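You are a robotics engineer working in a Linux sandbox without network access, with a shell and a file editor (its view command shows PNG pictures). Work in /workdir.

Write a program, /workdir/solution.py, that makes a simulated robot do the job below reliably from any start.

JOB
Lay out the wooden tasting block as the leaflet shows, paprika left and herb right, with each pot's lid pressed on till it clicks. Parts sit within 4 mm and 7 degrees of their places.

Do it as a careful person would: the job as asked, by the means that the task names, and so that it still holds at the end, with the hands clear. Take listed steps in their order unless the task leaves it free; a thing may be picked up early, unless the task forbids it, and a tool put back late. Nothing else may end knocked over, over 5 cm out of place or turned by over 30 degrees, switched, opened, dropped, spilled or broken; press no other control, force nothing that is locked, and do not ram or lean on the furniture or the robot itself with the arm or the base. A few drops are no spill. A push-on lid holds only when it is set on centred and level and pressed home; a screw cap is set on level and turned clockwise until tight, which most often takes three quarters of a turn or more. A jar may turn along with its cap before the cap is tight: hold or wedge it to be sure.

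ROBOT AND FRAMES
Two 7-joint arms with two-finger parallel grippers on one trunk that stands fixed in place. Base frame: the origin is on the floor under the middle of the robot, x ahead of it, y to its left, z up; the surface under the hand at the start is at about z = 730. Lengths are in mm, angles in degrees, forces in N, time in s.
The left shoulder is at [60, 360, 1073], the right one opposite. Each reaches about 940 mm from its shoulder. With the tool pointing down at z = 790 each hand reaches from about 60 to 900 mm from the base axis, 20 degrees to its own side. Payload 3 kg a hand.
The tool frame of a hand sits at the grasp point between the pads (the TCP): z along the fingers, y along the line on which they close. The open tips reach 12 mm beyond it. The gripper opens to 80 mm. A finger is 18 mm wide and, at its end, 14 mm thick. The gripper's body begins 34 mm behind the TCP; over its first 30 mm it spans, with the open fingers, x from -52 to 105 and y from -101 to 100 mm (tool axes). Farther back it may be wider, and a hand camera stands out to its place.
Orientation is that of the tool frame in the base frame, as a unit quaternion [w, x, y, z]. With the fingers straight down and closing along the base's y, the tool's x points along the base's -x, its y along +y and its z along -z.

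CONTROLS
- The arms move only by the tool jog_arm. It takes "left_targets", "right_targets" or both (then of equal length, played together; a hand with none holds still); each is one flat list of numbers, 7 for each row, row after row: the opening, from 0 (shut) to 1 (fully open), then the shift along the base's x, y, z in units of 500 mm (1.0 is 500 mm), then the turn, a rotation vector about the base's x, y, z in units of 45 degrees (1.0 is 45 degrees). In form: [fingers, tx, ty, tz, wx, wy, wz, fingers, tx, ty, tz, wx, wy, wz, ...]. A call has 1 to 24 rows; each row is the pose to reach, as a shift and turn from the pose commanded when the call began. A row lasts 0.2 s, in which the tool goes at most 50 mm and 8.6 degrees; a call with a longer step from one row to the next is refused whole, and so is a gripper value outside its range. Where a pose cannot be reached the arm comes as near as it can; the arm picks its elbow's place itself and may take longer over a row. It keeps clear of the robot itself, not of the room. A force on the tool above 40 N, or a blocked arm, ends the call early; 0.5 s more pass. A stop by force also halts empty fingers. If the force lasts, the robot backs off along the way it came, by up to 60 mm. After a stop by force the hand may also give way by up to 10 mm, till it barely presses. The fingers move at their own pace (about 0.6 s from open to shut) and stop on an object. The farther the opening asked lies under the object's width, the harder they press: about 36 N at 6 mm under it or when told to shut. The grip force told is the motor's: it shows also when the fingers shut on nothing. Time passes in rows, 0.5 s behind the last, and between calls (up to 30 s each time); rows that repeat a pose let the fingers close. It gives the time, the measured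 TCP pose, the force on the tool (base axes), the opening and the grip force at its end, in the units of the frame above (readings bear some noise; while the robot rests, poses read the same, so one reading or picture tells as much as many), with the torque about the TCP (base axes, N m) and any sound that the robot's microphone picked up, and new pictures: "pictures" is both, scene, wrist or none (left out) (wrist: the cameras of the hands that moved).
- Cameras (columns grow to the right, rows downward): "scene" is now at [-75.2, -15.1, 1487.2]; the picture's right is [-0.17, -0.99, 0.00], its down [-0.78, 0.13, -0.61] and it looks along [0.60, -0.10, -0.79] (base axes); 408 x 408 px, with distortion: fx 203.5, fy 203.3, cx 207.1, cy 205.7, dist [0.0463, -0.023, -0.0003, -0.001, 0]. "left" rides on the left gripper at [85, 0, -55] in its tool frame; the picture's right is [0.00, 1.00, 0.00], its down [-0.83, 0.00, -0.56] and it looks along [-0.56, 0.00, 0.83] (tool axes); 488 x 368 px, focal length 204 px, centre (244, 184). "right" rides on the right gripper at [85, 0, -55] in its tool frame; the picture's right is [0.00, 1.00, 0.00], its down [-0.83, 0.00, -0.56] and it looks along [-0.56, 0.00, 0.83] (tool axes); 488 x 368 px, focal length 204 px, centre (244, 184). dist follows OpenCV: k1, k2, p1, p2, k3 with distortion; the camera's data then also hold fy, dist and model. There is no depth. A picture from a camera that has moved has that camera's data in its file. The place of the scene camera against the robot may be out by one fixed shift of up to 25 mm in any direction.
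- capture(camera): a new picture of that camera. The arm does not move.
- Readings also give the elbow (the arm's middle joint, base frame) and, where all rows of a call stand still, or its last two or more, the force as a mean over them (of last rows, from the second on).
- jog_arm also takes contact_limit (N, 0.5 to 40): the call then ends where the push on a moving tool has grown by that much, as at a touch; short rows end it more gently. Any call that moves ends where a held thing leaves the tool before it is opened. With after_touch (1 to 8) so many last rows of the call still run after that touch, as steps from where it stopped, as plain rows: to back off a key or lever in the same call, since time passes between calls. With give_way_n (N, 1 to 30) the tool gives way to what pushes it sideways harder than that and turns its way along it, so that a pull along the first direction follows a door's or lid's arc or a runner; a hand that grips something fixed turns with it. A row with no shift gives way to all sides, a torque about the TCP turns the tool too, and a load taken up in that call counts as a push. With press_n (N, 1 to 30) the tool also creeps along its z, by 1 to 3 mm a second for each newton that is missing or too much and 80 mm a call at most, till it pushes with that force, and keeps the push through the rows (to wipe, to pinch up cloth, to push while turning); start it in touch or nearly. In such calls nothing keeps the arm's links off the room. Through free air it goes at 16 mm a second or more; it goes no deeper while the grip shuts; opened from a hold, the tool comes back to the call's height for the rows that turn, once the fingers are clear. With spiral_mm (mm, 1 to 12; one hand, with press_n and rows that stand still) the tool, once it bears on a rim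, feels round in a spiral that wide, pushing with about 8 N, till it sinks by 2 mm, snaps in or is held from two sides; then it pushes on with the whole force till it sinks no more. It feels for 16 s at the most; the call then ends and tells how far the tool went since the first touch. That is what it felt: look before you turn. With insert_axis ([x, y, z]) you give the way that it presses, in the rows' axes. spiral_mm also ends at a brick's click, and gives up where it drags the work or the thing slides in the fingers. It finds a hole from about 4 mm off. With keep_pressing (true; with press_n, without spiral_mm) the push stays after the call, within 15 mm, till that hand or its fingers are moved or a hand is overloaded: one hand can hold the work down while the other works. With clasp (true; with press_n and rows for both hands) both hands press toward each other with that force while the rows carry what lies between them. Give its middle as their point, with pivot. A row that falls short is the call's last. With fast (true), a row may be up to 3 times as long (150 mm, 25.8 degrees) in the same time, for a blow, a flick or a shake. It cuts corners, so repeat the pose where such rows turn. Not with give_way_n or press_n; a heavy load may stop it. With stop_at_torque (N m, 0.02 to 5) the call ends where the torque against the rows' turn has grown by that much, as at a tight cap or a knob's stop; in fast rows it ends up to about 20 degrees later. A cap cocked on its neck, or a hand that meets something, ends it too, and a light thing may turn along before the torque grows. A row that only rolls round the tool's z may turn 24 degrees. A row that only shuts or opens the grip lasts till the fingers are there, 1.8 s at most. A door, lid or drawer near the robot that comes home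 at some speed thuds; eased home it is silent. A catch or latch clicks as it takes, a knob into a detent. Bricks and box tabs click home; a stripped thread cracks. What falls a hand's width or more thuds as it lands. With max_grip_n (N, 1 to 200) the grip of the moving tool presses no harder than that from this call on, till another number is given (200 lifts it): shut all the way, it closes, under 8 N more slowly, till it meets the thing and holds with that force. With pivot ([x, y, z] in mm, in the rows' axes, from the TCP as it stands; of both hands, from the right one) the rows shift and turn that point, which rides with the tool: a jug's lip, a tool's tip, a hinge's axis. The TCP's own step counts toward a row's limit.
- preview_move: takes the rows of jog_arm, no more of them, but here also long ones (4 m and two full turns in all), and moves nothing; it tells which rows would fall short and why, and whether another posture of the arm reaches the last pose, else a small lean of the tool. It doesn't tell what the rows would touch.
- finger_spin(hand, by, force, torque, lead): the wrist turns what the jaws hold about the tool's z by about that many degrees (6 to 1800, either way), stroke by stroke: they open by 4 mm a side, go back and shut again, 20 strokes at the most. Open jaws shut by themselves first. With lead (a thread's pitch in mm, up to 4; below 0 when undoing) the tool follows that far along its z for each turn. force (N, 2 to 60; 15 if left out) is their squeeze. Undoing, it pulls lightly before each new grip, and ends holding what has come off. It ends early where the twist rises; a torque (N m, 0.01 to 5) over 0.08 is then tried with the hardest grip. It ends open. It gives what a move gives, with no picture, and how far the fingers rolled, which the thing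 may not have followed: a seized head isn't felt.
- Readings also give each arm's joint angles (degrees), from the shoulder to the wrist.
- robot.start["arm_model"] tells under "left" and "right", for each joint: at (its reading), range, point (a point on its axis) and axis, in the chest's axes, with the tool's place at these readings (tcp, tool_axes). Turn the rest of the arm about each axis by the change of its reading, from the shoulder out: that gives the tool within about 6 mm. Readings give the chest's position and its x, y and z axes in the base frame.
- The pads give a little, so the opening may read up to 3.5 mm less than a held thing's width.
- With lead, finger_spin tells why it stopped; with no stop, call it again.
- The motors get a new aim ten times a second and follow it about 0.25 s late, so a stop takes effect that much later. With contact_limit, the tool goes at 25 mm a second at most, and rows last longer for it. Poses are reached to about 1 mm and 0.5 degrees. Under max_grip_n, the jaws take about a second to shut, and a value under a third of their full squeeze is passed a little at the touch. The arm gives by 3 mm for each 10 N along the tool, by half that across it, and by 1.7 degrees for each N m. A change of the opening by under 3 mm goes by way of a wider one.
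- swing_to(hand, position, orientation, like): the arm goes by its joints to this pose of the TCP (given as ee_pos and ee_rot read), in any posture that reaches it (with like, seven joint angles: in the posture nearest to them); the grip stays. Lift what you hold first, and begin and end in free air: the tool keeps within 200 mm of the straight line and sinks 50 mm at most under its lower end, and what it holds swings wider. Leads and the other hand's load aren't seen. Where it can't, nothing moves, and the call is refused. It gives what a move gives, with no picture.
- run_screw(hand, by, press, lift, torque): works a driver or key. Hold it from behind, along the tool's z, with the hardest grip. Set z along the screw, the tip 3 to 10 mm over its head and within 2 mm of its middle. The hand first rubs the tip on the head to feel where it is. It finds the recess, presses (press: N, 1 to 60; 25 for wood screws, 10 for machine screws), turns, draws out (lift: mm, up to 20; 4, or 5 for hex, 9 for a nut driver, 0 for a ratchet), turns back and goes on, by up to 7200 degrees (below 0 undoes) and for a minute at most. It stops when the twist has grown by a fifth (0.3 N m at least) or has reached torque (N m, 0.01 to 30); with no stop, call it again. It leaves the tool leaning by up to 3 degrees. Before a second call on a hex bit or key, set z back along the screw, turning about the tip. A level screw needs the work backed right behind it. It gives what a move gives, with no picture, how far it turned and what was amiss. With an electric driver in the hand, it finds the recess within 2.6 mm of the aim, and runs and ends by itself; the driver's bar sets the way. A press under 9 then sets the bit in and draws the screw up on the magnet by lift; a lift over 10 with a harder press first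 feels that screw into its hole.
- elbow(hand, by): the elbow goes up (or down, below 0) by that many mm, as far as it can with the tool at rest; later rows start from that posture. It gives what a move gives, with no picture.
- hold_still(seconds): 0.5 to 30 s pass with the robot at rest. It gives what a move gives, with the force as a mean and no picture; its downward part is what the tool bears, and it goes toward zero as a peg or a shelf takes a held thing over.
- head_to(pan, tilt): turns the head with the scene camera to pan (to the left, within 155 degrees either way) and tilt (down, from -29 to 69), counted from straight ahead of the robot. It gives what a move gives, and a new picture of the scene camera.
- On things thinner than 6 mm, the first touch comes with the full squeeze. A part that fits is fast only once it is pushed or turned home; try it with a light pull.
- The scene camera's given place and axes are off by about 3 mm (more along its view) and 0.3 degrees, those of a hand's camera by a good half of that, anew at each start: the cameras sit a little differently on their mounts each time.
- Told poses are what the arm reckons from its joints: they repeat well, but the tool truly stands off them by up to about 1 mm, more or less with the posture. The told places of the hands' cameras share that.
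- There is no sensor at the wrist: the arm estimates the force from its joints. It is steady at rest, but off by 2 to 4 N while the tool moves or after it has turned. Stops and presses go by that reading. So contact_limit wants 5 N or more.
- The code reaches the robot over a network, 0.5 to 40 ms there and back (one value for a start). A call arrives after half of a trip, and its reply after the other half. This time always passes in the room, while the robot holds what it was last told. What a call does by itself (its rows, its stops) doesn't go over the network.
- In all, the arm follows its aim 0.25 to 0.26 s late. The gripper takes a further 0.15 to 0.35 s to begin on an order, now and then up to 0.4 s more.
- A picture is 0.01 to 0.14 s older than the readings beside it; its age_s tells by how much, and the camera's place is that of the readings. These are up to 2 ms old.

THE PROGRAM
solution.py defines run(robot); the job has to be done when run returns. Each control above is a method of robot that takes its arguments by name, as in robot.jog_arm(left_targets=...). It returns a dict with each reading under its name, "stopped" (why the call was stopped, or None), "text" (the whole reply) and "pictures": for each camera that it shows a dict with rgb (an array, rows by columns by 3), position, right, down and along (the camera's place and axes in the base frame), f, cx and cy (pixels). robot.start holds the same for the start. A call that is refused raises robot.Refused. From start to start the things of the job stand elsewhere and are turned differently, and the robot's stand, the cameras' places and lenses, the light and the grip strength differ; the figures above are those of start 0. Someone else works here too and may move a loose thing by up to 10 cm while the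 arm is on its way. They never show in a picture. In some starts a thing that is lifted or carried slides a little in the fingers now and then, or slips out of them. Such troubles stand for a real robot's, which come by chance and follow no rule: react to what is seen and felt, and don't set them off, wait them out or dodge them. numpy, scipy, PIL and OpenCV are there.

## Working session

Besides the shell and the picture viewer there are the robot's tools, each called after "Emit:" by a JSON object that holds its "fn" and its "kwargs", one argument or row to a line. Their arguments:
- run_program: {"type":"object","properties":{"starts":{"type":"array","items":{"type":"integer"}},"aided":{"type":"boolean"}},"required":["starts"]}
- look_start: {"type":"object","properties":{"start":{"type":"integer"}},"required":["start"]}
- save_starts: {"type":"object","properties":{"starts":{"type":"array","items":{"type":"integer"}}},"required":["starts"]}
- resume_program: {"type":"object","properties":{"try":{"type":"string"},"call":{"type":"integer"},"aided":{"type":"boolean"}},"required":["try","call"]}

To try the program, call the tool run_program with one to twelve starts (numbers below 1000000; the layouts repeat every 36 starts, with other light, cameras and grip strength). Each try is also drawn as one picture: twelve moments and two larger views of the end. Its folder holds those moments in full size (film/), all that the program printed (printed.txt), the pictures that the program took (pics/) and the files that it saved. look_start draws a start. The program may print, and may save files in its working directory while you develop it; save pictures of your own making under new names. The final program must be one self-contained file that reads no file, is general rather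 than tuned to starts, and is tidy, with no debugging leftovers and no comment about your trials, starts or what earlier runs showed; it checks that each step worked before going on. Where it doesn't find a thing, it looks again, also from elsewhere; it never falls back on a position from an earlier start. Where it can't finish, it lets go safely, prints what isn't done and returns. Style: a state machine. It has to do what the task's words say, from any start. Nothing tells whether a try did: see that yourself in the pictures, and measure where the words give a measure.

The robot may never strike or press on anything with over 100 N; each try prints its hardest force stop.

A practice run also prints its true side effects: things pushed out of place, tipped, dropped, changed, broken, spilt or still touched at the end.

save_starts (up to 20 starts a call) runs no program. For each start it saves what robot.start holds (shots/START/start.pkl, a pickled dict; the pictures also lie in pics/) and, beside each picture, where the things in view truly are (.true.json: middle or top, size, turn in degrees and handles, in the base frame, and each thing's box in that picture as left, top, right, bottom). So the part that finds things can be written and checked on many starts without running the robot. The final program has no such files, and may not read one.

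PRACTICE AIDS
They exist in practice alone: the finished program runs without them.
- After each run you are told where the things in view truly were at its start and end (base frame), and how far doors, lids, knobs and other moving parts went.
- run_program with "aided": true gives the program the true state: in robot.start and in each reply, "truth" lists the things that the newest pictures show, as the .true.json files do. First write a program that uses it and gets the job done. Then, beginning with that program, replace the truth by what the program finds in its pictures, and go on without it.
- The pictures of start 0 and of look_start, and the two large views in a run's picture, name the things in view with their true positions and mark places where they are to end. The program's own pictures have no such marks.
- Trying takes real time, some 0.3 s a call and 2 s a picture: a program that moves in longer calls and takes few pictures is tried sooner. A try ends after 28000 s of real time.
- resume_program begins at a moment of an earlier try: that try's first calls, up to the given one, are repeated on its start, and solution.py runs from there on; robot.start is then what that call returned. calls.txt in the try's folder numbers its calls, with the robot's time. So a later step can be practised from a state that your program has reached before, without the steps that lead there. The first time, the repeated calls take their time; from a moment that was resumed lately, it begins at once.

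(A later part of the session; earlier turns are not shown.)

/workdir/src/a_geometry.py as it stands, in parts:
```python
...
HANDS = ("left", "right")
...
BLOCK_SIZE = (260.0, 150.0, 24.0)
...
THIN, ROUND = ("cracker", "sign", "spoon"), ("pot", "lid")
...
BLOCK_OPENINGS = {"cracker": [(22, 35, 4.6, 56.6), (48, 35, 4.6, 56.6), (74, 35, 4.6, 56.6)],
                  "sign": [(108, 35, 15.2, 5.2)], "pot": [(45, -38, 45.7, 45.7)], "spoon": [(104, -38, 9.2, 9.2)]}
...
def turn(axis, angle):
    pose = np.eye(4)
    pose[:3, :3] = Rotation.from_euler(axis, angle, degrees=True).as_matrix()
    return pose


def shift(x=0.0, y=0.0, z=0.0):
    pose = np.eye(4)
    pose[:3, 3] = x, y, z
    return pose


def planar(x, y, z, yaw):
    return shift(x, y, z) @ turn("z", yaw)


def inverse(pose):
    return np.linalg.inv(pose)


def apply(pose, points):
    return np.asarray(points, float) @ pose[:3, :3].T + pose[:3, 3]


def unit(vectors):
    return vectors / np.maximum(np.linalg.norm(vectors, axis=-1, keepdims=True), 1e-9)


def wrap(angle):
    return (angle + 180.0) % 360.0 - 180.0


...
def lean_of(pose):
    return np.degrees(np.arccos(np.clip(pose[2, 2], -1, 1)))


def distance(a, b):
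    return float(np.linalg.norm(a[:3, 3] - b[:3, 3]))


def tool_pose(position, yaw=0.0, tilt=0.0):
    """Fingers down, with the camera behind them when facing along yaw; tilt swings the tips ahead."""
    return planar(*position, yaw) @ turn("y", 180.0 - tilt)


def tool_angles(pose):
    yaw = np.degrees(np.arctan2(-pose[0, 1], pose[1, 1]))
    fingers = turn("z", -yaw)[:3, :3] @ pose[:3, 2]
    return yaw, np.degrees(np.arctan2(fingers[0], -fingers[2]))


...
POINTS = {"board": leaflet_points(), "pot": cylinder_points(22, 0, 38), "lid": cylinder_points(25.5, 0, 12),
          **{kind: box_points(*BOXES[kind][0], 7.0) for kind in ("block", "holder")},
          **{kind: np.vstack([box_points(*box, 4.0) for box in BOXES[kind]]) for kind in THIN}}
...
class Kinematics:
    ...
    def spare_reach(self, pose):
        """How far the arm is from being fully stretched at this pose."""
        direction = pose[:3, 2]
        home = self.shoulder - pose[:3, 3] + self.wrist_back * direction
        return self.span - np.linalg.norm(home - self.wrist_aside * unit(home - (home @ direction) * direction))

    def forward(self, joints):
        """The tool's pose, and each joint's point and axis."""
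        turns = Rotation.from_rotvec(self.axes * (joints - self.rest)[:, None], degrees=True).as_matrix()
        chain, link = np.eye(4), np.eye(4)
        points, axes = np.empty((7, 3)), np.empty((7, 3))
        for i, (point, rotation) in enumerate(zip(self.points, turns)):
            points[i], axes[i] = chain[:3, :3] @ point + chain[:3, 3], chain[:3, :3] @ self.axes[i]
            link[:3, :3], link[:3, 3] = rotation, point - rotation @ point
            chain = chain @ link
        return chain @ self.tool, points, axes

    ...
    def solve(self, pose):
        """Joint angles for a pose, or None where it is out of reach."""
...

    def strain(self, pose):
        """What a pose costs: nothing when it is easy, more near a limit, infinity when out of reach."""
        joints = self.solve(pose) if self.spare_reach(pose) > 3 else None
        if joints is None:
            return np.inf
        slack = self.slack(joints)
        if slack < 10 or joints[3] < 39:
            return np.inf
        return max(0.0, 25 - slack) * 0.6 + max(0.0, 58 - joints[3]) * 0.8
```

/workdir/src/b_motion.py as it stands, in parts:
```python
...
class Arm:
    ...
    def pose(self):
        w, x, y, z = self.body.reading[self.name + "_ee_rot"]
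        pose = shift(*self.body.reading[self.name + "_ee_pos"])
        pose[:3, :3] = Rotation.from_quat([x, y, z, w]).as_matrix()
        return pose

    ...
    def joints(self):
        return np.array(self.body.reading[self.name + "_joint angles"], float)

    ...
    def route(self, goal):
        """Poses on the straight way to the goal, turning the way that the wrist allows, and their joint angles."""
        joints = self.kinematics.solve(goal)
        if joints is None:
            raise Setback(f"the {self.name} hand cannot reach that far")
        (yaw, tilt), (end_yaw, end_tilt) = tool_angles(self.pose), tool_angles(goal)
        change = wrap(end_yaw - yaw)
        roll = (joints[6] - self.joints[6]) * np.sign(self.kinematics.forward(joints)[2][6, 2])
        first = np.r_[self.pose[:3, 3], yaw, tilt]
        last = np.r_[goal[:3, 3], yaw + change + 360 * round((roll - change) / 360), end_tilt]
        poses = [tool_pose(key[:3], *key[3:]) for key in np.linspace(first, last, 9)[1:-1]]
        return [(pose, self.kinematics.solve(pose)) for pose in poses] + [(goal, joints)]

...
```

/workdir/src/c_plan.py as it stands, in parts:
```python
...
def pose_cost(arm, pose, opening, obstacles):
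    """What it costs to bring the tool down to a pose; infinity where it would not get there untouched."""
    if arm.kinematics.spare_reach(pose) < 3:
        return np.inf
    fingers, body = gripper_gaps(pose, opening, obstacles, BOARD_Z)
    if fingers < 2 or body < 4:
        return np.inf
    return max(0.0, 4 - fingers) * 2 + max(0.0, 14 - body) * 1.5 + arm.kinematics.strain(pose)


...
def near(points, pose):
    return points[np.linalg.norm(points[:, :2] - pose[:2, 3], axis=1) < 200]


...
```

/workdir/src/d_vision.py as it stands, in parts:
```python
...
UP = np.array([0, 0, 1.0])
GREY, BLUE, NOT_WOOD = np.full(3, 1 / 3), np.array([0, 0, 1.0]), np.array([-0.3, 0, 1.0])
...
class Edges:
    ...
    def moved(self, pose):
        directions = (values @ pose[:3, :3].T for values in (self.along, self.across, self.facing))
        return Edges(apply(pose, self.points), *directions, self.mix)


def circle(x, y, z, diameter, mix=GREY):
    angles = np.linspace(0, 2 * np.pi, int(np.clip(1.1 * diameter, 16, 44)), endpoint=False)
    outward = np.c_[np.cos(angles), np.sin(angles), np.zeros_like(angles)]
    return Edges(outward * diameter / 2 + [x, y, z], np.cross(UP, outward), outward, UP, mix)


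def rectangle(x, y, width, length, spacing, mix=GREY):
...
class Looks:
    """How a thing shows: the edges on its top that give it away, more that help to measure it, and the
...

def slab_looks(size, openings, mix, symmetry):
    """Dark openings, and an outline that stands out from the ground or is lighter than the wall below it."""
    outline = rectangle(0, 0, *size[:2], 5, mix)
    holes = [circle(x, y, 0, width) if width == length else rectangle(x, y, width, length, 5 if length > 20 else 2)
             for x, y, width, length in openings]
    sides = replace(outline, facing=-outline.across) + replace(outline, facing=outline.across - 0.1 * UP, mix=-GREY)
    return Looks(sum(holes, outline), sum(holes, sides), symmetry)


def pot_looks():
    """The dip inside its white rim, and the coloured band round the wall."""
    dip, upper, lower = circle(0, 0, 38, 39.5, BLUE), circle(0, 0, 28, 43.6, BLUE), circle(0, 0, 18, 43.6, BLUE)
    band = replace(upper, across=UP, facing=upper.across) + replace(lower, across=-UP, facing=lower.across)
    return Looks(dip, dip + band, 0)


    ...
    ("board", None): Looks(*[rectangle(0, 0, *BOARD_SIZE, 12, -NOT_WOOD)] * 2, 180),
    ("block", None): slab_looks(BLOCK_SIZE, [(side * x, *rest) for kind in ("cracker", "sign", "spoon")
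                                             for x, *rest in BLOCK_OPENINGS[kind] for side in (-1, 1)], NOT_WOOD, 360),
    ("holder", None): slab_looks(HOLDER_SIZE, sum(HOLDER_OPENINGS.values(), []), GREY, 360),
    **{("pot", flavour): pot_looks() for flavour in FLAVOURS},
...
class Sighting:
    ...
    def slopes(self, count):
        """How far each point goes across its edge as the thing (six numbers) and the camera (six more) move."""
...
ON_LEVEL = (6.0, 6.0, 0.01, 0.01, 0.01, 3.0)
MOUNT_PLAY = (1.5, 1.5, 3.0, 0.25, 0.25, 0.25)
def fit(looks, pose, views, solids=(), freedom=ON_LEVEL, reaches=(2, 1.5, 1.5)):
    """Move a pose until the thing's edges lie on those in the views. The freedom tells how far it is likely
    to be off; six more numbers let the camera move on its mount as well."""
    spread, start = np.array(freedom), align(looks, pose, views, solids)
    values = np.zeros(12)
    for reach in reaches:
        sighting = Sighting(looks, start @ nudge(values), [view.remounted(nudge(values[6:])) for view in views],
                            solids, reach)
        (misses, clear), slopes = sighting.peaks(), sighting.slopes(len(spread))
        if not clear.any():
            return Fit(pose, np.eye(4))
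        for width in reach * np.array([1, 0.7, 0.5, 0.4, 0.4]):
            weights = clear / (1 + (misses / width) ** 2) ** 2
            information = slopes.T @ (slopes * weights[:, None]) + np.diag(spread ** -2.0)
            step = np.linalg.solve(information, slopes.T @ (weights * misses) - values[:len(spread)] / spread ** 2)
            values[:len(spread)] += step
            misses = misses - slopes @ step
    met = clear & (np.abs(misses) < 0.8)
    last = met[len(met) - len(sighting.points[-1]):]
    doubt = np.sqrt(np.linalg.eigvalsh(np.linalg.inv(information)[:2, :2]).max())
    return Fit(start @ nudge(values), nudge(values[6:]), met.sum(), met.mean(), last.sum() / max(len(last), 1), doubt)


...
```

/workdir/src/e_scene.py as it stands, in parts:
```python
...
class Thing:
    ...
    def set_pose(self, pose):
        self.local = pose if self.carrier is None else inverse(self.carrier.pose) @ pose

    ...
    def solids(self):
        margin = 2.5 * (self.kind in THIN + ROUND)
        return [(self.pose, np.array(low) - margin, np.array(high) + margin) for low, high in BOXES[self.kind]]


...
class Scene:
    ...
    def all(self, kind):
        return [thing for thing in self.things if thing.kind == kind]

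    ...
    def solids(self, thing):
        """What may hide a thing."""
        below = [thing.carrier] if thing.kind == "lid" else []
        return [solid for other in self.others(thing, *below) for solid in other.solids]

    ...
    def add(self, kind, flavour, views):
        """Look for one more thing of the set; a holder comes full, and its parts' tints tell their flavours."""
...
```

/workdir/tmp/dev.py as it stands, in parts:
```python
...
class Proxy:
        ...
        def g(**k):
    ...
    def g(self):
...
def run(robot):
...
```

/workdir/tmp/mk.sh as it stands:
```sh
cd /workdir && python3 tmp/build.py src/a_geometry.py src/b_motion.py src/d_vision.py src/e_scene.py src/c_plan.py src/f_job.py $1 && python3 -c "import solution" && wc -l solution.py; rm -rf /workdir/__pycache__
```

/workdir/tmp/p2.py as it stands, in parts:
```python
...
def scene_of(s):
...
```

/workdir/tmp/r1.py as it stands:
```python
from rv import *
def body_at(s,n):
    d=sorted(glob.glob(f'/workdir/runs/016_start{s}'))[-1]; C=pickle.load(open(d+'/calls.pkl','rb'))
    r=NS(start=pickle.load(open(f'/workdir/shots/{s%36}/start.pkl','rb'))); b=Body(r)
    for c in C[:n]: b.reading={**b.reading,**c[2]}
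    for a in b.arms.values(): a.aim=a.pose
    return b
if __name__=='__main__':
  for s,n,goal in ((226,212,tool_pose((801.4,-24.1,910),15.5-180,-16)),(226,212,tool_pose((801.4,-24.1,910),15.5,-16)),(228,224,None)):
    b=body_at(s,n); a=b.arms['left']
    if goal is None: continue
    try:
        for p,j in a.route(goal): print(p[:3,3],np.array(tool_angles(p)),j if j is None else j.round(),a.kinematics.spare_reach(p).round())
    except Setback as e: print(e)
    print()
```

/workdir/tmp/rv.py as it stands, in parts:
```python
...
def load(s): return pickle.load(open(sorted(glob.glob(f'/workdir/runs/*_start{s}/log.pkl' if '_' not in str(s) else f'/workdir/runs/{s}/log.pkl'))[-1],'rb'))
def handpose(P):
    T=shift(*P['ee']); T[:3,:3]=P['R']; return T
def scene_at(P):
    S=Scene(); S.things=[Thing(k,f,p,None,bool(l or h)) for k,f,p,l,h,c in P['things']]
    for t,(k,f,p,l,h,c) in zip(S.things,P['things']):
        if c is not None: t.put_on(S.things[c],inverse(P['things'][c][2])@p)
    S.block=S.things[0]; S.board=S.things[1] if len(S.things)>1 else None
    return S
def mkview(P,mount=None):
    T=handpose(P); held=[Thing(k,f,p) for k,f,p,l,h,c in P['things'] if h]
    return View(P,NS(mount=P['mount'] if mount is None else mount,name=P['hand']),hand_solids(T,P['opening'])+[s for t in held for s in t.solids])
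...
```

View /workdir/runs/016_start227/film/10_755s.png

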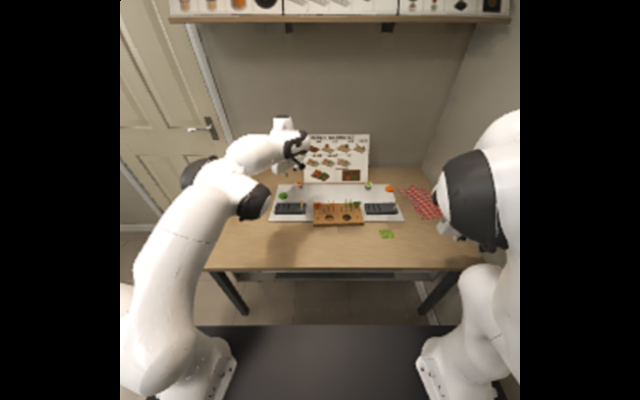

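```bash
cd /workdir; python3 tmp/an.py 016_start218 0.55 | cut -c1-140 | head -14; python3 tmp/an.py 016_start224 0.55 | cut -c1-140 | head -24; python3 tmp/an.py 016_start222 0.55 | cut -c1-140 | head -14;  python3 tmp/an.py 016_start225 0.55 | cut -c1-140 | head -20
```

```text
== 016_start218 615.5 #422 END cpu 42
   272.6 #181 fit block 2 n120 s0.60 l0.12 d0.23 a0.54 move 0.0 0.0 -0.06 | carry paprika sign pic 41
   382.0 #249 touch 8 left 14.7 op 43.4 | insert herb pot pic 58
   385.4 #253 touch 8 left 15.4 op 43.4 | insert herb pot pic 58
   388.8 #256 touch 8 left 16.9 op 43.4 | insert herb pot pic 58
   405.0 #267 fit paprika lid 1 n43 s1.00 l1.00 d1.19 a1.00 move 4.4 0.1 0.02 | approach paprika lid pic 60
   405.0 #267 SEEK pic 61
   431.8 #287 fit block 2 n123 s0.64 l0.45 d0.14 a0.64 move 0.0 0.1 -0.01 | carry paprika lid pic 66
   431.8 #287 fit paprika pot 2 n66 s0.70 l0.45 d0.20 a0.70 move -1.4 0.1 0.00 | carry paprika lid pic 66
   431.8 #287 fit paprika pot 1 n20 s0.61 l0.61 d0.30 a0.00 move -0.9 1.1 -0.00 | carry paprika lid pic 66
   431.8 #287 SEEK pic 68
   440.8 #294 DIVERT PAPRIKA LID pic 71
   445.2 #298 fit paprika pot 2 n68 s0.72 l0.42 d0.19 a0.72 move -0.2 0.3 0.00 | carry paprika lid pic 71
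   445.2 #298 fit paprika pot 1 n22 s0.69 l0.69 d0.31 a0.00 move -0.7 0.8 -0.00 | carry paprika lid pic 71
== 016_start224 560.4 #391 END cpu 35
   294.1 #205 fit paprika pot 1 n65 s0.82 l0.82 d0.22 a0.82 move -0.3 -5.0 0.00 | approach paprika pot pic 49
   386.0 #267 fit paprika lid 1 n22 s0.51 l0.51 d0.35 a0.51 move -0.5 1.0 -0.00 | release paprika lid pic 63
   399.2 #276 fit herb lid 2 n41 s0.48 l0.00 d0.32 a0.24 move -0.0 -0.0 0.00 | approach herb lid pic 64
   399.2 #276 fit herb lid 1 n0 s0.00 l0.00 dinf a0.00 move 0.0 0.0 0.00 | approach herb lid pic 64
   399.2 #276 SEEK pic 66
   431.3 #299 touch 8 left 4.9 op 50.2 | press_lid herb lid pic 73
   431.3 #300 STOPPED stopped in row 2 (left hand): it sank and bears again, or is held from two sides; the commanded pose is now the | pres
   462.5 #316 fit block 1 n71 s0.63 l0.63 d0.31 a0.63 move -6.0 -0.4 -0.03 | carry spoon pic 76
   464.4 #318 fit block 2 n94 s0.61 l0.48 d0.28 a0.61 move 0.0 -0.0 -0.02 | carry spoon pic 76
   464.4 #318 fit block 1 n41 s0.49 l0.49 d0.48 a0.49 move -4.0 0.1 0.06 | carry spoon pic 76
   464.4 #318 SEEK pic 78
   472.5 #325 DIVERT SPOON pic 81
   477.1 #327 fit block 1 n67 s0.60 l0.60 d0.31 a0.60 move -6.1 -0.2 -0.02 | carry spoon pic 81
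   477.1 #327 DIVERT SPOON pic 82
   479.8 #331 fit block 2 n93 s0.61 l0.50 d0.28 a0.61 move -0.0 -0.1 0.07 | carry spoon pic 82
   479.8 #331 fit block 1 n39 s0.50 l0.50 d0.48 a0.50 move -3.4 -0.2 0.02 | carry spoon pic 82
   479.8 #331 SEEK pic 84
   488.0 #338 DIVERT SPOON pic 87
   493.0 #340 fit block 1 n69 s0.62 l0.62 d0.31 a0.62 move -6.0 -0.0 -0.01 | carry spoon pic 87
   493.0 #340 DIVERT SPOON pic 88
   495.8 #344 fit block 2 n94 s0.61 l0.50 d0.28 a0.61 move -0.0 0.1 -0.04 | carry spoon pic 88
   495.8 #344 fit block 1 n40 s0.50 l0.50 d0.51 a0.50 move -3.4 0.4 0.03 | carry spoon pic 88
   495.8 #344 SEEK pic 90
== 016_start222 533.5 #365 END cpu 37
   299.2 #194 touch 8 left -3.6 op 3.6 | insert herb sign pic 48
   352.4 #233 fit block 2 n156 s0.65 l0.45 d0.17 a0.50 move 0.0 -0.0 0.00 | carry herb pot pic 56
   352.4 #233 fit block 1 n31 s0.48 l0.48 d0.27 a0.29 move 0.9 -0.3 0.09 | carry herb pot pic 56
   352.4 #233 SEEK pic 58
   362.2 #240 DIVERT HERB POT pic 61
   367.3 #244 fit block 2 n156 s0.66 l0.42 d0.16 a0.50 move -0.0 -0.0 0.01 | carry herb pot pic 61
   367.3 #244 fit block 1 n28 s0.43 l0.43 d0.43 a0.26 move -0.4 -0.2 0.10 | carry herb pot pic 61
   367.3 #244 SEEK pic 63
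   377.1 #251 DIVERT HERB POT pic 66
   382.1 #255 fit block 2 n162 s0.68 l0.48 d0.14 a0.54 move -0.0 -0.0 -0.02 | carry herb pot pic 66
   382.1 #255 fit block 1 n32 s0.51 l0.51 d0.27 a0.31 move -0.0 -0.1 -0.10 | carry herb pot pic 66
   382.1 #255 SEEK pic 68
   391.9 #262 DIVERT HERB POT pic 71
== 016_start225 721.5 #496 END cpu 64
   59.4 #37 herb pot (0.0 0.0 0.0 y0.0 l0.0) LOST | take_stock pic 9
   59.4 #37 SURVEY pic 9
   368.2 #242 fit block 1 n134 s0.91 l0.91 d0.15 a0.87 move -0.9 3.3 -0.11 | carry paprika pot pic 61
   393.6 #258 fit herb pot 2 n78 s0.51 l0.03 d0.21 a0.25 move -0.0 -0.1 0.00 | approach herb pot pic 64
   393.6 #258 fit herb pot 1 n9 s0.11 l0.11 d1.04 a0.00 move 9.8 -0.5 -0.00 | approach herb pot pic 64
   393.6 #258 SEEK pic 66
   415.9 #275 STOPPED stopped in row 7 (right hand): the held thing left the tool; the commanded pose is now the measured one | grasp herb p
   417.8 #275 SETBACK the right hand was stopped: stopped in row 7 (right hand): the held thing left the tool; the commanded pose is  | gras
   417.8 #275 RECOVER HERB POT pic 71
   418.9 #276 SEEK pic 71
   459.1 #305 fit paprika lid 1 n41 s0.95 l0.95 d2.11 a0.95 move -1.0 -0.8 -0.03 | approach paprika lid pic 79
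   459.1 #305 SEEK pic 80
   469.0 #314 fit paprika lid 1 n28 s0.88 l0.88 d1.29 a0.88 move -1.2 0.6 0.09 | approach paprika lid pic 83
   469.0 #314 SEEK pic 84
   482.7 #324 fit paprika lid 1 n33 s0.97 l0.97 d1.24 a0.97 move -1.3 -0.2 0.18 | approach paprika lid pic 87
   482.7 #324 SEEK pic 88
   496.4 #334 fit paprika lid 1 n30 s0.94 l0.94 d1.30 a0.94 move -1.5 -0.0 0.09 | approach paprika lid pic 91
   496.4 #334 SEEK pic 92
   513.3 #345 fit paprika lid 1 n40 s0.95 l0.95 d2.06 a0.95 move 0.5 1.4 -0.00 | approach paprika lid pic 95
```

```bash
cd /workdir; python3 tmp/rv.py 1.3 3 224:76:block 224:77:block 218:42:block 218:66:block:pot 218:67:block:pot 222:57:block
```

```text
(no output)
```

View /workdir/tmp/v.png

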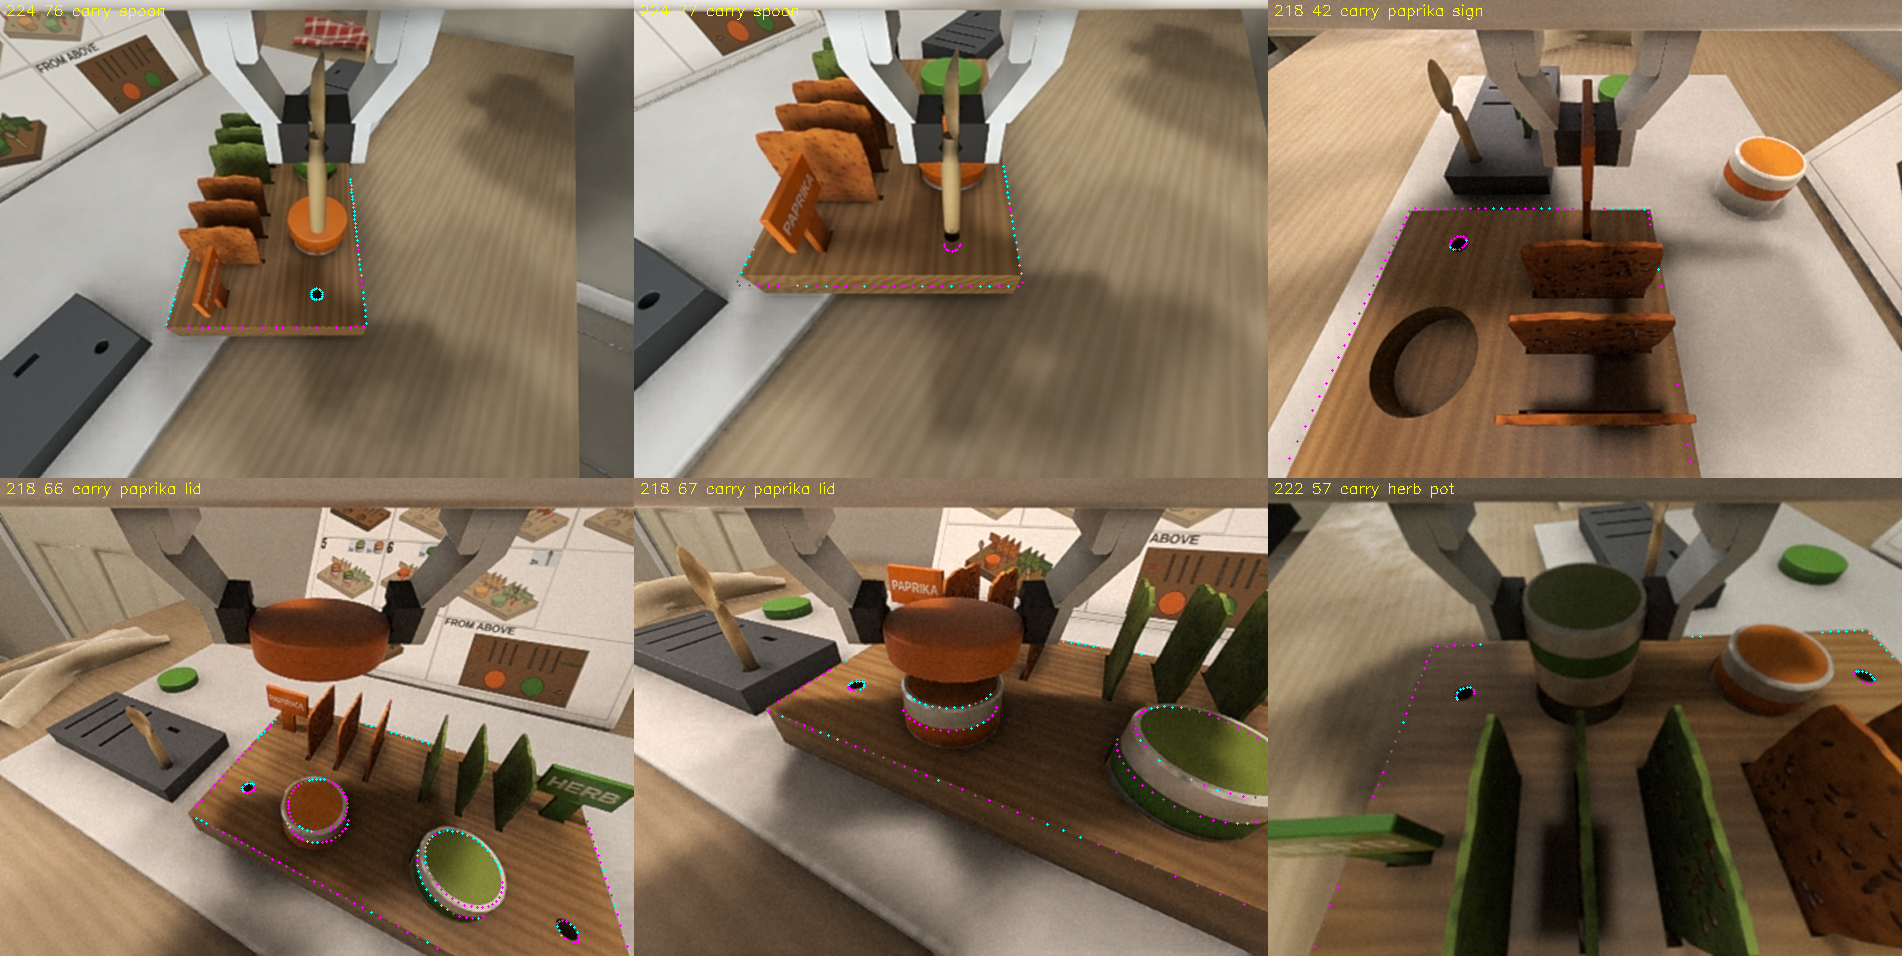

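```bash
cd /workdir; cp -r src tmp/src_v1; python3 - <<'E'
import re
p='/workdir/src/d_vision.py'; s=open(p).read()
old=s[s.index('def slab_looks'):s.index('def pot_looks')]
new='''def slab_looks(size, openings, mix, symmetry):
    """Dark openings, and an outline: the top's where the wall is turned away, the foot's where the wall shows."""
    top = rectangle(0, 0, *size[:2], 5, mix)
    foot = top.moved(shift(z=-size[2]))
    outline = replace(top, facing=-top.across) + replace(foot, facing=foot.across)
    holes = [circle(x, y, 0, width) if width == length else rectangle(x, y, width, length, 5 if length > 20 else 2)
             for x, y, width, length in openings]
    rims = [replace(hole, facing=0.2 * UP - hole.across) if width > 20 else hole
            for hole, (_, _, width, _) in zip(holes, openings)]
    return Looks(sum(holes, top), sum(rims, outline), symmetry)


'''
s=s.replace(old,new)
s=s.replace('''    ("block", None): slab_looks(BLOCK_SIZE, [(side * x, *rest) for kind in ("cracker", "sign", "spoon")
                                             for x, *rest in BLOCK_OPENINGS[kind] for side in (-1, 1)], NOT_WOOD, 360),
''','''    ("block", None): slab_looks(BLOCK_SIZE, [(side * x, *rest) for x, *rest in sum(BLOCK_OPENINGS.values(), [])
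                                             for side in (-1, 1)], NOT_WOOD, 360),
''')
open(p,'w').write(s)
E
cat > tmp/q2.py <<'E'
from rv import *
import p2,os
from multiprocessing import Pool
RUNS=['015_start216']+['016_start%d'%s for s in range(217,229)]
ZF=float(os.environ.get('ZF',0.01)); TF=float(os.environ.get('TF',0.01))
def one(run):
    s=int(run[-3:]); L=load(run); TS=p2.scene_of(s%36); rng=np.random.default_rng(s); out=[]
    mounts={h:next(P['mount'] for P in L[::-1] if P['hand']==h) for h in HANDS}; ref={}
    for h in HANDS:
        V=[mkview(P,mounts[h]) for P in L if P['tag']=='calibrate' and P['hand']==h][-3:]
        f=fit(TS.block.looks,TS.block.pose,V,(),ON_LEVEL+MOUNT_PLAY,reaches=(3,1.5,1.5)); ref[h]=f.pose; mounts[h]=mounts[h]@f.mount
    seen=set()
    for i,P in enumerate(L):
        w=P['tag'].split(); key=(P['tag'],tuple(np.round(P['ee']/3)))
        if w[0] not in('carry','release','approach','inspect') or key in seen or s==227 and i>30: continue
        seen.add(key); S=scene_at(P); h=P['hand']; bias=shift(*(ref[h]-TS.block.pose)[:3,3])
        if w[0]=='approach':
            kind=w[-1] if w[-1] in ROUND else 'holder'
            t=min((t for t in S.things if t.kind==kind and (kind=='holder' or t.flavour==w[1])),key=lambda t:np.linalg.norm(t.pose[:2,3]-P['ee'][:2]))
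            T=bias@min(TS.all(kind),key=lambda u:distance(u.pose,t.pose)).pose
            if distance(T,t.pose)>8 or lean_of(T)>3: continue
        else:
            t=S.block; T=ref[h]
            if np.linalg.norm(T[:2,3]-P['ee'][:2])>140: continue
        if KINDS and t.kind not in KINDS: continue
        t.set_pose(T); v=mkview(P,mounts[h]); so=S.solids(t)
        fr=ON_LEVEL if t.kind in ROUND else (6,6,ZF,TF,TF,3)
        f=fit(t.looks,T@planar(*rng.uniform(-2.5,2.5,2),0,rng.uniform(-.5,.5)),[v],so,fr)
        a=rng.uniform(0,7); g=fit(t.looks,T@planar(*np.array([np.cos(a),np.sin(a)])*rng.uniform(15,70),0,rng.uniform(-5,5)),[v],so,fr)
        at=apply(inverse(T),P['ee'])*[1,1,0]
        e=(apply(f.pose,at)-apply(T,at))[:2]; yaw=tool_angles(handpose(P))[0]; e=turn('z',-yaw)[:2,:2]@e
        out.append((t.kind,s,i,e[0],e[1],f.support,f.count,f.doubt,P['ee'][2],tool_angles(handpose(P))[1],g.support if distance(g.pose,T)>5 else 0,f.pose[2,3]-T[2,3]))
    return out
KINDS=sys.argv[1:]
if __name__=='__main__':
    R=sum(Pool(2).map(one,RUNS),[]); pickle.dump(R,open('q2.pkl','wb'))
    for k in ('block','holder','pot','lid'):
        A=np.array([r[1:] for r in R if r[0]==k])
        if not len(A): continue
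        print(k,len(A),'support p0/2/10/50',np.percentile(A[:,4],[0,2,10,50]),'false p50/90/98/100',np.percentile(A[:,9],[50,90,98,100]),'dz',np.percentile(A[:,10],[5,50,95]))
        print('   lowest',[('%d:%d'%tuple(a[:2]),a[4].round(2).tolist()) for a in A[np.argsort(A[:,4])[:7]]])
        A=A[A[:,4]>0.3]
        e=np.hypot(A[:,2],A[:,3]); print('   err p50/90/97',np.percentile(e,[50,90,97]),'>1.5:',(e>1.5).sum(),'>2.5:',(e>2.5).sum(),'bias',np.median(A[:,2:4],0))
        print('   worst',[('%d:%d'%tuple(a[:2]),a[2:5].round(1).tolist()) for a in A[np.argsort(-e)[:6]]])
E
cd tmp; time python3 q2.py; ZF=1.5 python3 q2.py block holder;  ZF=1.5 TF=0.4 python3 q2.py block holder
```

```text
block 533 support p0/2/10/50 [0.35 0.64 0.76 0.92] false p50/90/98/100 [0.14 0.32 0.44 0.75] dz [-0.  0.  0.]
   lowest [('222:62', 0.35), ('222:57', 0.46), ('222:67', 0.48), ('224:57', 0.53), ('222:97', 0.54), ('228:47', 0.57), ('224:58', 0.57)]
   err p50/90/97 [0.41 0.88 1.39] >1.5: 12 >2.5: 0 bias [ 0.1  -0.01]
   worst [('225:120', [-1.0, -1.8, 0.8]), ('218:41', [1.1, 1.7, 0.9]), ('218:92', [0.8, -1.8, 0.9]), ('224:82', [1.9, 0.3, 0.7]), ('225:135', [1.6, -1.1, 1.0]), ('220:88', [1.6, -0.7, 0.7])]
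holder 248 support p0/2/10/50 [0.61 0.76 0.83 0.97] false p50/90/98/100 [0.15 0.42 0.52 0.62] dz [-0. -0.  0.]
   lowest [('219:45', 0.61), ('223:46', 0.7), ('228:30', 0.74), ('228:40', 0.75), ('219:44', 0.75), ('225:25', 0.76), ('228:45', 0.77)]
   err p50/90/97 [0.55 1.14 1.57] >1.5: 9 >2.5: 1 bias [ 0.31 -0.06]
   worst [('228:44', [3.0, 0.1, 0.9]), ('228:45', [2.1, -0.1, 0.8]), ('228:39', [1.9, -0.1, 0.9]), ('228:40', [1.7, -0.1, 0.8]), ('219:10', [1.6, -0.2, 1.0]), ('228:35', [1.6, -0.3, 0.8])]
pot 48 support p0/2/10/50 [0.1  0.49 0.77 0.93] false p50/90/98/100 [0.09 0.17 0.23 0.37] dz [-0. -0.  0.]
   lowest [('225:65', 0.1), ('228:49', 0.51), ('228:59', 0.6), ('225:59', 0.72), ('228:60', 0.75), ('222:49', 0.78), ('225:60', 0.8)]
   err p50/90/97 [0.5  1.13 1.55] >1.5: 2 >2.5: 0 bias [0.2  0.13]
   worst [('218:50', [2.3, 0.0, 0.9]), ('217:50', [1.7, 0.2, 0.9]), ('226:61', [1.3, -0.2, 1.0]), ('218:49', [0.7, 0.9, 0.9]), ('225:60', [1.0, 0.5, 0.8]), ('221:61', [1.0, 0.5, 0.9])]
lid 48 support p0/2/10/50 [0.   0.   0.87 0.95] false p50/90/98/100 [0.   0.05 0.1  0.16] dz [-0.  0.  0.]
   lowest [('216:65', 0.0), ('224:65', 0.0), ('216:59', 0.76), ('222:85', 0.79), ('225:103', 0.86), ('226:66', 0.88), ('220:60', 0.88)]
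   err p50/90/97 [0.85 1.33 1.52] >1.5: 2 >2.5: 0 bias [0.57 0.02]
   worst [('225:109', [-1.1, 1.2, 0.9]), ('228:65', [1.6, 0.0, 1.0]), ('225:103', [0.3, -1.4, 0.9]), ('220:59', [1.3, 0.2, 1.0]), ('221:71', [0.3, -1.3, 1.0]), ('225:108', [-1.1, 0.7, 0.9])]
block 533 support p0/2/10/50 [0.55 0.69 0.79 0.94] false p50/90/98/100 [0.15 0.33 0.44 0.71] dz [-0.34  0.08  0.6 ]
   lowest [('222:67', 0.55), ('222:57', 0.56), ('222:62', 0.57), ('222:97', 0.59), ('222:98', 0.61), ('216:86', 0.65), ('219:77', 0.65)]
   err p50/90/97 [0.37 0.84 1.34] >1.5: 9 >2.5: 0 bias [ 0.05 -0.  ]
   worst [('225:120', [-0.9, -1.9, 0.8]), ('224:82', [1.9, 0.3, 0.7]), ('225:135', [1.6, -1.1, 1.0]), ('220:88', [1.7, -0.6, 0.7]), ('218:41', [1.0, 1.5, 1.0]), ('224:88', [1.7, -0.1, 0.7])]
holder 248 support p0/2/10/50 [0.64 0.78 0.85 0.96] false p50/90/98/100 [0.16 0.41 0.53 0.62] dz [-0.99 -0.49  0.1 ]
   lowest [('219:45', 0.64), ('223:46', 0.67), ('228:40', 0.76), ('218:40', 0.77), ('223:45', 0.77), ('219:40', 0.78), ('228:45', 0.78)]
   err p50/90/97 [0.63 1.38 1.7 ] >1.5: 16 >2.5: 1 bias [ 0.46 -0.09]
   worst [('228:44', [2.5, 0.1, 0.9]), ('228:35', [2.2, -0.6, 1.0]), ('219:10', [1.8, -0.2, 1.0]), ('228:30', [1.8, 0.3, 0.9]), ('219:9', [1.8, -0.3, 1.0]), ('219:29', [1.8, -0.1, 1.0])]
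block 533 support p0/2/10/50 [0.51 0.69 0.79 0.94] false p50/90/98/100 [0.15 0.33 0.44 0.71] dz [-0.32  0.08  0.62]
   lowest [('222:62', 0.51), ('222:57', 0.54), ('222:67', 0.55), ('222:97', 0.59), ('225:111', 0.63), ('222:98', 0.65), ('219:77', 0.65)]
   err p50/90/97 [0.38 0.84 1.33] >1.5: 10 >2.5: 0 bias [ 0.07 -0.01]
   worst [('225:120', [-1.1, -1.8, 0.8]), ('224:82', [1.9, 0.3, 0.7]), ('225:135', [1.6, -1.1, 1.0]), ('220:88', [1.7, -0.9, 0.7]), ('218:41', [1.0, 1.4, 1.0]), ('216:88', [1.7, -0.2, 0.8])]
holder 248 support p0/2/10/50 [0.64 0.79 0.84 0.97] false p50/90/98/100 [0.16 0.42 0.53 0.62] dz [-1.   -0.53  0.14]
   lowest [('219:45', 0.64), ('223:46', 0.75), ('228:40', 0.76), ('218:40', 0.77), ('228:45', 0.78), ('219:40', 0.79), ('223:45', 0.79)]
   err p50/90/97 [0.65 1.37 1.69] >1.5: 18 >2.5: 1 bias [ 0.5  -0.08]
   worst [('228:44', [2.5, 0.1, 0.9]), ('228:35', [2.0, -0.5, 1.0]), ('219:10', [1.9, -0.2, 1.0]), ('219:9', [1.8, -0.3, 1.0]), ('219:30', [1.8, -0.4, 0.9]), ('219:29', [1.8, -0.1, 1.0])]
real	0m44.479s
user	1m21.826s
sys	0m0.793s
```

```bash
cd /workdir; cat > tmp/r2.py <<'E'
from r1 import *
sp=apply(planar(707,123,744,-90),POINTS['spoon'])
for n in (494,496,497,510,512,513,514):
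    b=body_at(227,n); a=b.arms['left']; T,p,ax=a.kinematics.forward(a.joints)
    top=np.array([707,123,826.]); d=top-p[4]; e3=np.cross(ax[4],ax[5])
    print(n,'spoon top in link5 (along forearm, along axis 6, third)',np.array([d@ax[4],d@ax[5],d@e3]).round(),'ax5',ax[5],'ax4',ax[4])
E
cd tmp; python3 r2.py
```

```text
494 spoon top in link5 (along forearm, along axis 6, third) [-40. -91.  34.] ax5 [0.28 0.9  0.33] ax4 [-0.81  0.04  0.59]
496 spoon top in link5 (along forearm, along axis 6, third) [-35. -90.  36.] ax5 [0.28 0.9  0.33] ax4 [-0.82  0.05  0.57]
497 spoon top in link5 (along forearm, along axis 6, third) [-47. -91.  41.] ax5 [0.29 0.9  0.34] ax4 [-0.81  0.04  0.59]
510 spoon top in link5 (along forearm, along axis 6, third) [-42. -64.  81.] ax5 [0.12 0.99 0.06] ax4 [-0.83  0.07  0.55]
512 spoon top in link5 (along forearm, along axis 6, third) [-34. -65.  66.] ax5 [0.13 0.99 0.07] ax4 [-0.83  0.07  0.55]
513 spoon top in link5 (along forearm, along axis 6, third) [-20. -67.  45.] ax5 [0.16 0.98 0.09] ax4 [-0.84  0.09  0.53]
514 spoon top in link5 (along forearm, along axis 6, third) [-19. -68.  44.] ax5 [0.17 0.98 0.1 ] ax4 [-0.84  0.09  0.53]
```

```bash
cd /workdir; python3 - <<'E'
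def sub(p,old,new,n=1):
    p='/workdir/src/'+p; s=open(p).read(); assert s.count(old)>=1,(p,old); open(p,'w').write(s.replace(old,new) if n==0 else s.replace(old,new,n))
sub('a_geometry.py','''def tool_pose(position, yaw=0.0, tilt=0.0):
    """Fingers down, with the camera behind them when facing along yaw; tilt swings the tips ahead."""
    return planar(*position, yaw) @ turn("y", 180.0 - tilt)


def tool_angles(pose):
    yaw = np.degrees(np.arctan2(-pose[0, 1], pose[1, 1]))
    fingers = turn("z", -yaw)[:3, :3] @ pose[:3, 2]
    return yaw, np.degrees(np.arctan2(fingers[0], -fingers[2]))
''','''def tool_pose(position, yaw=0.0, tilt=0.0, bank=0.0):
    """Fingers down, with the camera behind them when facing along yaw; tilt swings the tips ahead, bank aside."""
    return shift(*position) @ turn("ZXY", [yaw, bank, 180.0 - tilt])


def tool_angles(pose):
    yaw, bank, pitch = Rotation.from_matrix(pose[:3, :3]).as_euler("ZXY", degrees=True)
    return yaw, wrap(180.0 - pitch), bank
''')
sub('a_geometry.py','''    def strain(self, pose):
''','''    def wrist_gap(self, pose, points):
        """The room that the wrist's housing, a drum round the sixth axis, leaves to the points."""
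        _, centres, axes = self.forward(self.solve(pose))
        offsets = points - centres[4]
        return np.linalg.norm(offsets - np.outer((offsets @ axes[5]).clip(-90, 10), axes[5]), axis=1).min() - 54

    def strain(self, pose):
''')
sub('c_plan.py','''    return max(0.0, 4 - fingers) * 2 + max(0.0, 14 - body) * 1.5 + arm.kinematics.strain(pose)
''','''    strain = arm.kinematics.strain(pose)
    if strain < np.inf and lean_of(pose) < 155:
        body = min(body, arm.kinematics.wrist_gap(pose, obstacles))
    return np.inf if body < 4 else max(0.0, 4 - fingers) * 2 + max(0.0, 14 - body) * 1.5 + strain
''')
sub('c_plan.py',"axis=1) < 200]","axis=1) < 330]")
sub('b_motion.py','''        (yaw, tilt), (end_yaw, end_tilt) = tool_angles(self.pose), tool_angles(goal)
        change = wrap(end_yaw - yaw)
        roll = (joints[6] - self.joints[6]) * np.sign(self.kinematics.forward(joints)[2][6, 2])
        first = np.r_[self.pose[:3, 3], yaw, tilt]
        last = np.r_[goal[:3, 3], yaw + change + 360 * round((roll - change) / 360), end_tilt]
        poses = [tool_pose(key[:3], *key[3:]) for key in np.linspace(first, last, 9)[1:-1]]
        return''','''        first, last = (np.r_[pose[:3, 3], tool_angles(pose)] for pose in (self.pose, goal))
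        roll = (joints[6] - self.joints[6]) * np.sign(self.kinematics.forward(joints)[2][6, 2])
        last[3] += 360 * round((first[3] + roll - last[3]) / 360)
        poses = [self.kinematics.drawn_in(tool_pose(key[:3], *key[3:])) for key in np.linspace(first, last, 9)[1:-1]]
        return''')
sub('a_geometry.py','''    def forward(self, joints):
''','''    def drawn_in(self, pose):
        """A pose, moved toward the shoulder as far as it takes to reach it with a bent elbow."""
        return shift(*unit(self.shoulder - pose[:3, 3])[:2] * 1.2 * max(0.0, 20 - self.spare_reach(pose))) @ pose

    def forward(self, joints):
''')
sub('d_vision.py','''    met = clear & (np.abs(misses) < 0.8)
''','''    met = clear & (np.abs(misses) < np.maximum(0.8, 0.6 * np.linalg.norm(slopes[:, :3], axis=1)))
''')
E
cd tmp; (python3 p2.py $(seq 0 2 35) > o1.txt &  python3 p2.py $(seq 1 2 35) > o2.txt; wait); sort -n o1.txt o2.txt | cut -c1-220
```

```text
0 pop:R16(26) 2s
1 pop:L24(41) 3s
2 crh:R23(40) pop:L32(44) 5s
3 1s
4 3s
5 pop:L16(32) lih:L16(38)>[534. 159.] 8s
6 1s
7 1s
8 3s
9 lip:R24(26)>[483. -36.] 5s
10 crh:L8(27) sih:L16(33) pop:L52(84)>[590. 170.] poh:R24(38) lip:R24(31) lih:L8(32)>[590. 170.] 56s
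11 crh:L16(33) sih:L30(69) pop:L40(75)>[590. 220.] poh:R32(43) lip:R24(28) 33s
12 crp:L16(34) crh:R23(43) crh:R36(74) sip:R16(46) sih:R16(53) pop:L46(79)>[590. 170.] poh:R24(39) lip:R24(34) 45s
13 crp:R8(25) crp:R8(25) crh:R16(29) 3s
14 crp:R8(38) pop:L32(63)>[540. 170.] 26s
15 crh:R23(41) lih:L24(34) 4s
16 pop:R24(39) lih:L8(31)>[537.  69.] 6s
17 pop:R24(38) lih:L16(44) 4s
18 2s
19 lih:L24(26) 3s
20 crp:L30(69) lip:R40(74)>[590. 150.] 20s
21 2s
22 lih:L8(33)>[540.  -0.] 10s
23 1s
24 2s
25 lih:L18(26)>[659. 161.] 4s
26 crh:R16(29) pop:R40(78)>[ 565. -388.] poh:R16(34) lip:R24(29) lih:L24(30)>[583. 102.] 44s
27 3s
28 4s
29 lih:L19(27)>[540.  70.] 6s
30 crp:R16(34) pop:L32(58)>[540. 170.] lih:L24(33) 26s
31 crp:R8(27) 4s
32 2s
33 pop:R24(40) lip:R24(26) lih:L16(34)>[540.  -0.] 7s
34 crh:R23(40) pop:R40(71)>[540. 100.] lih:L16(29) 60s
35 1s
```

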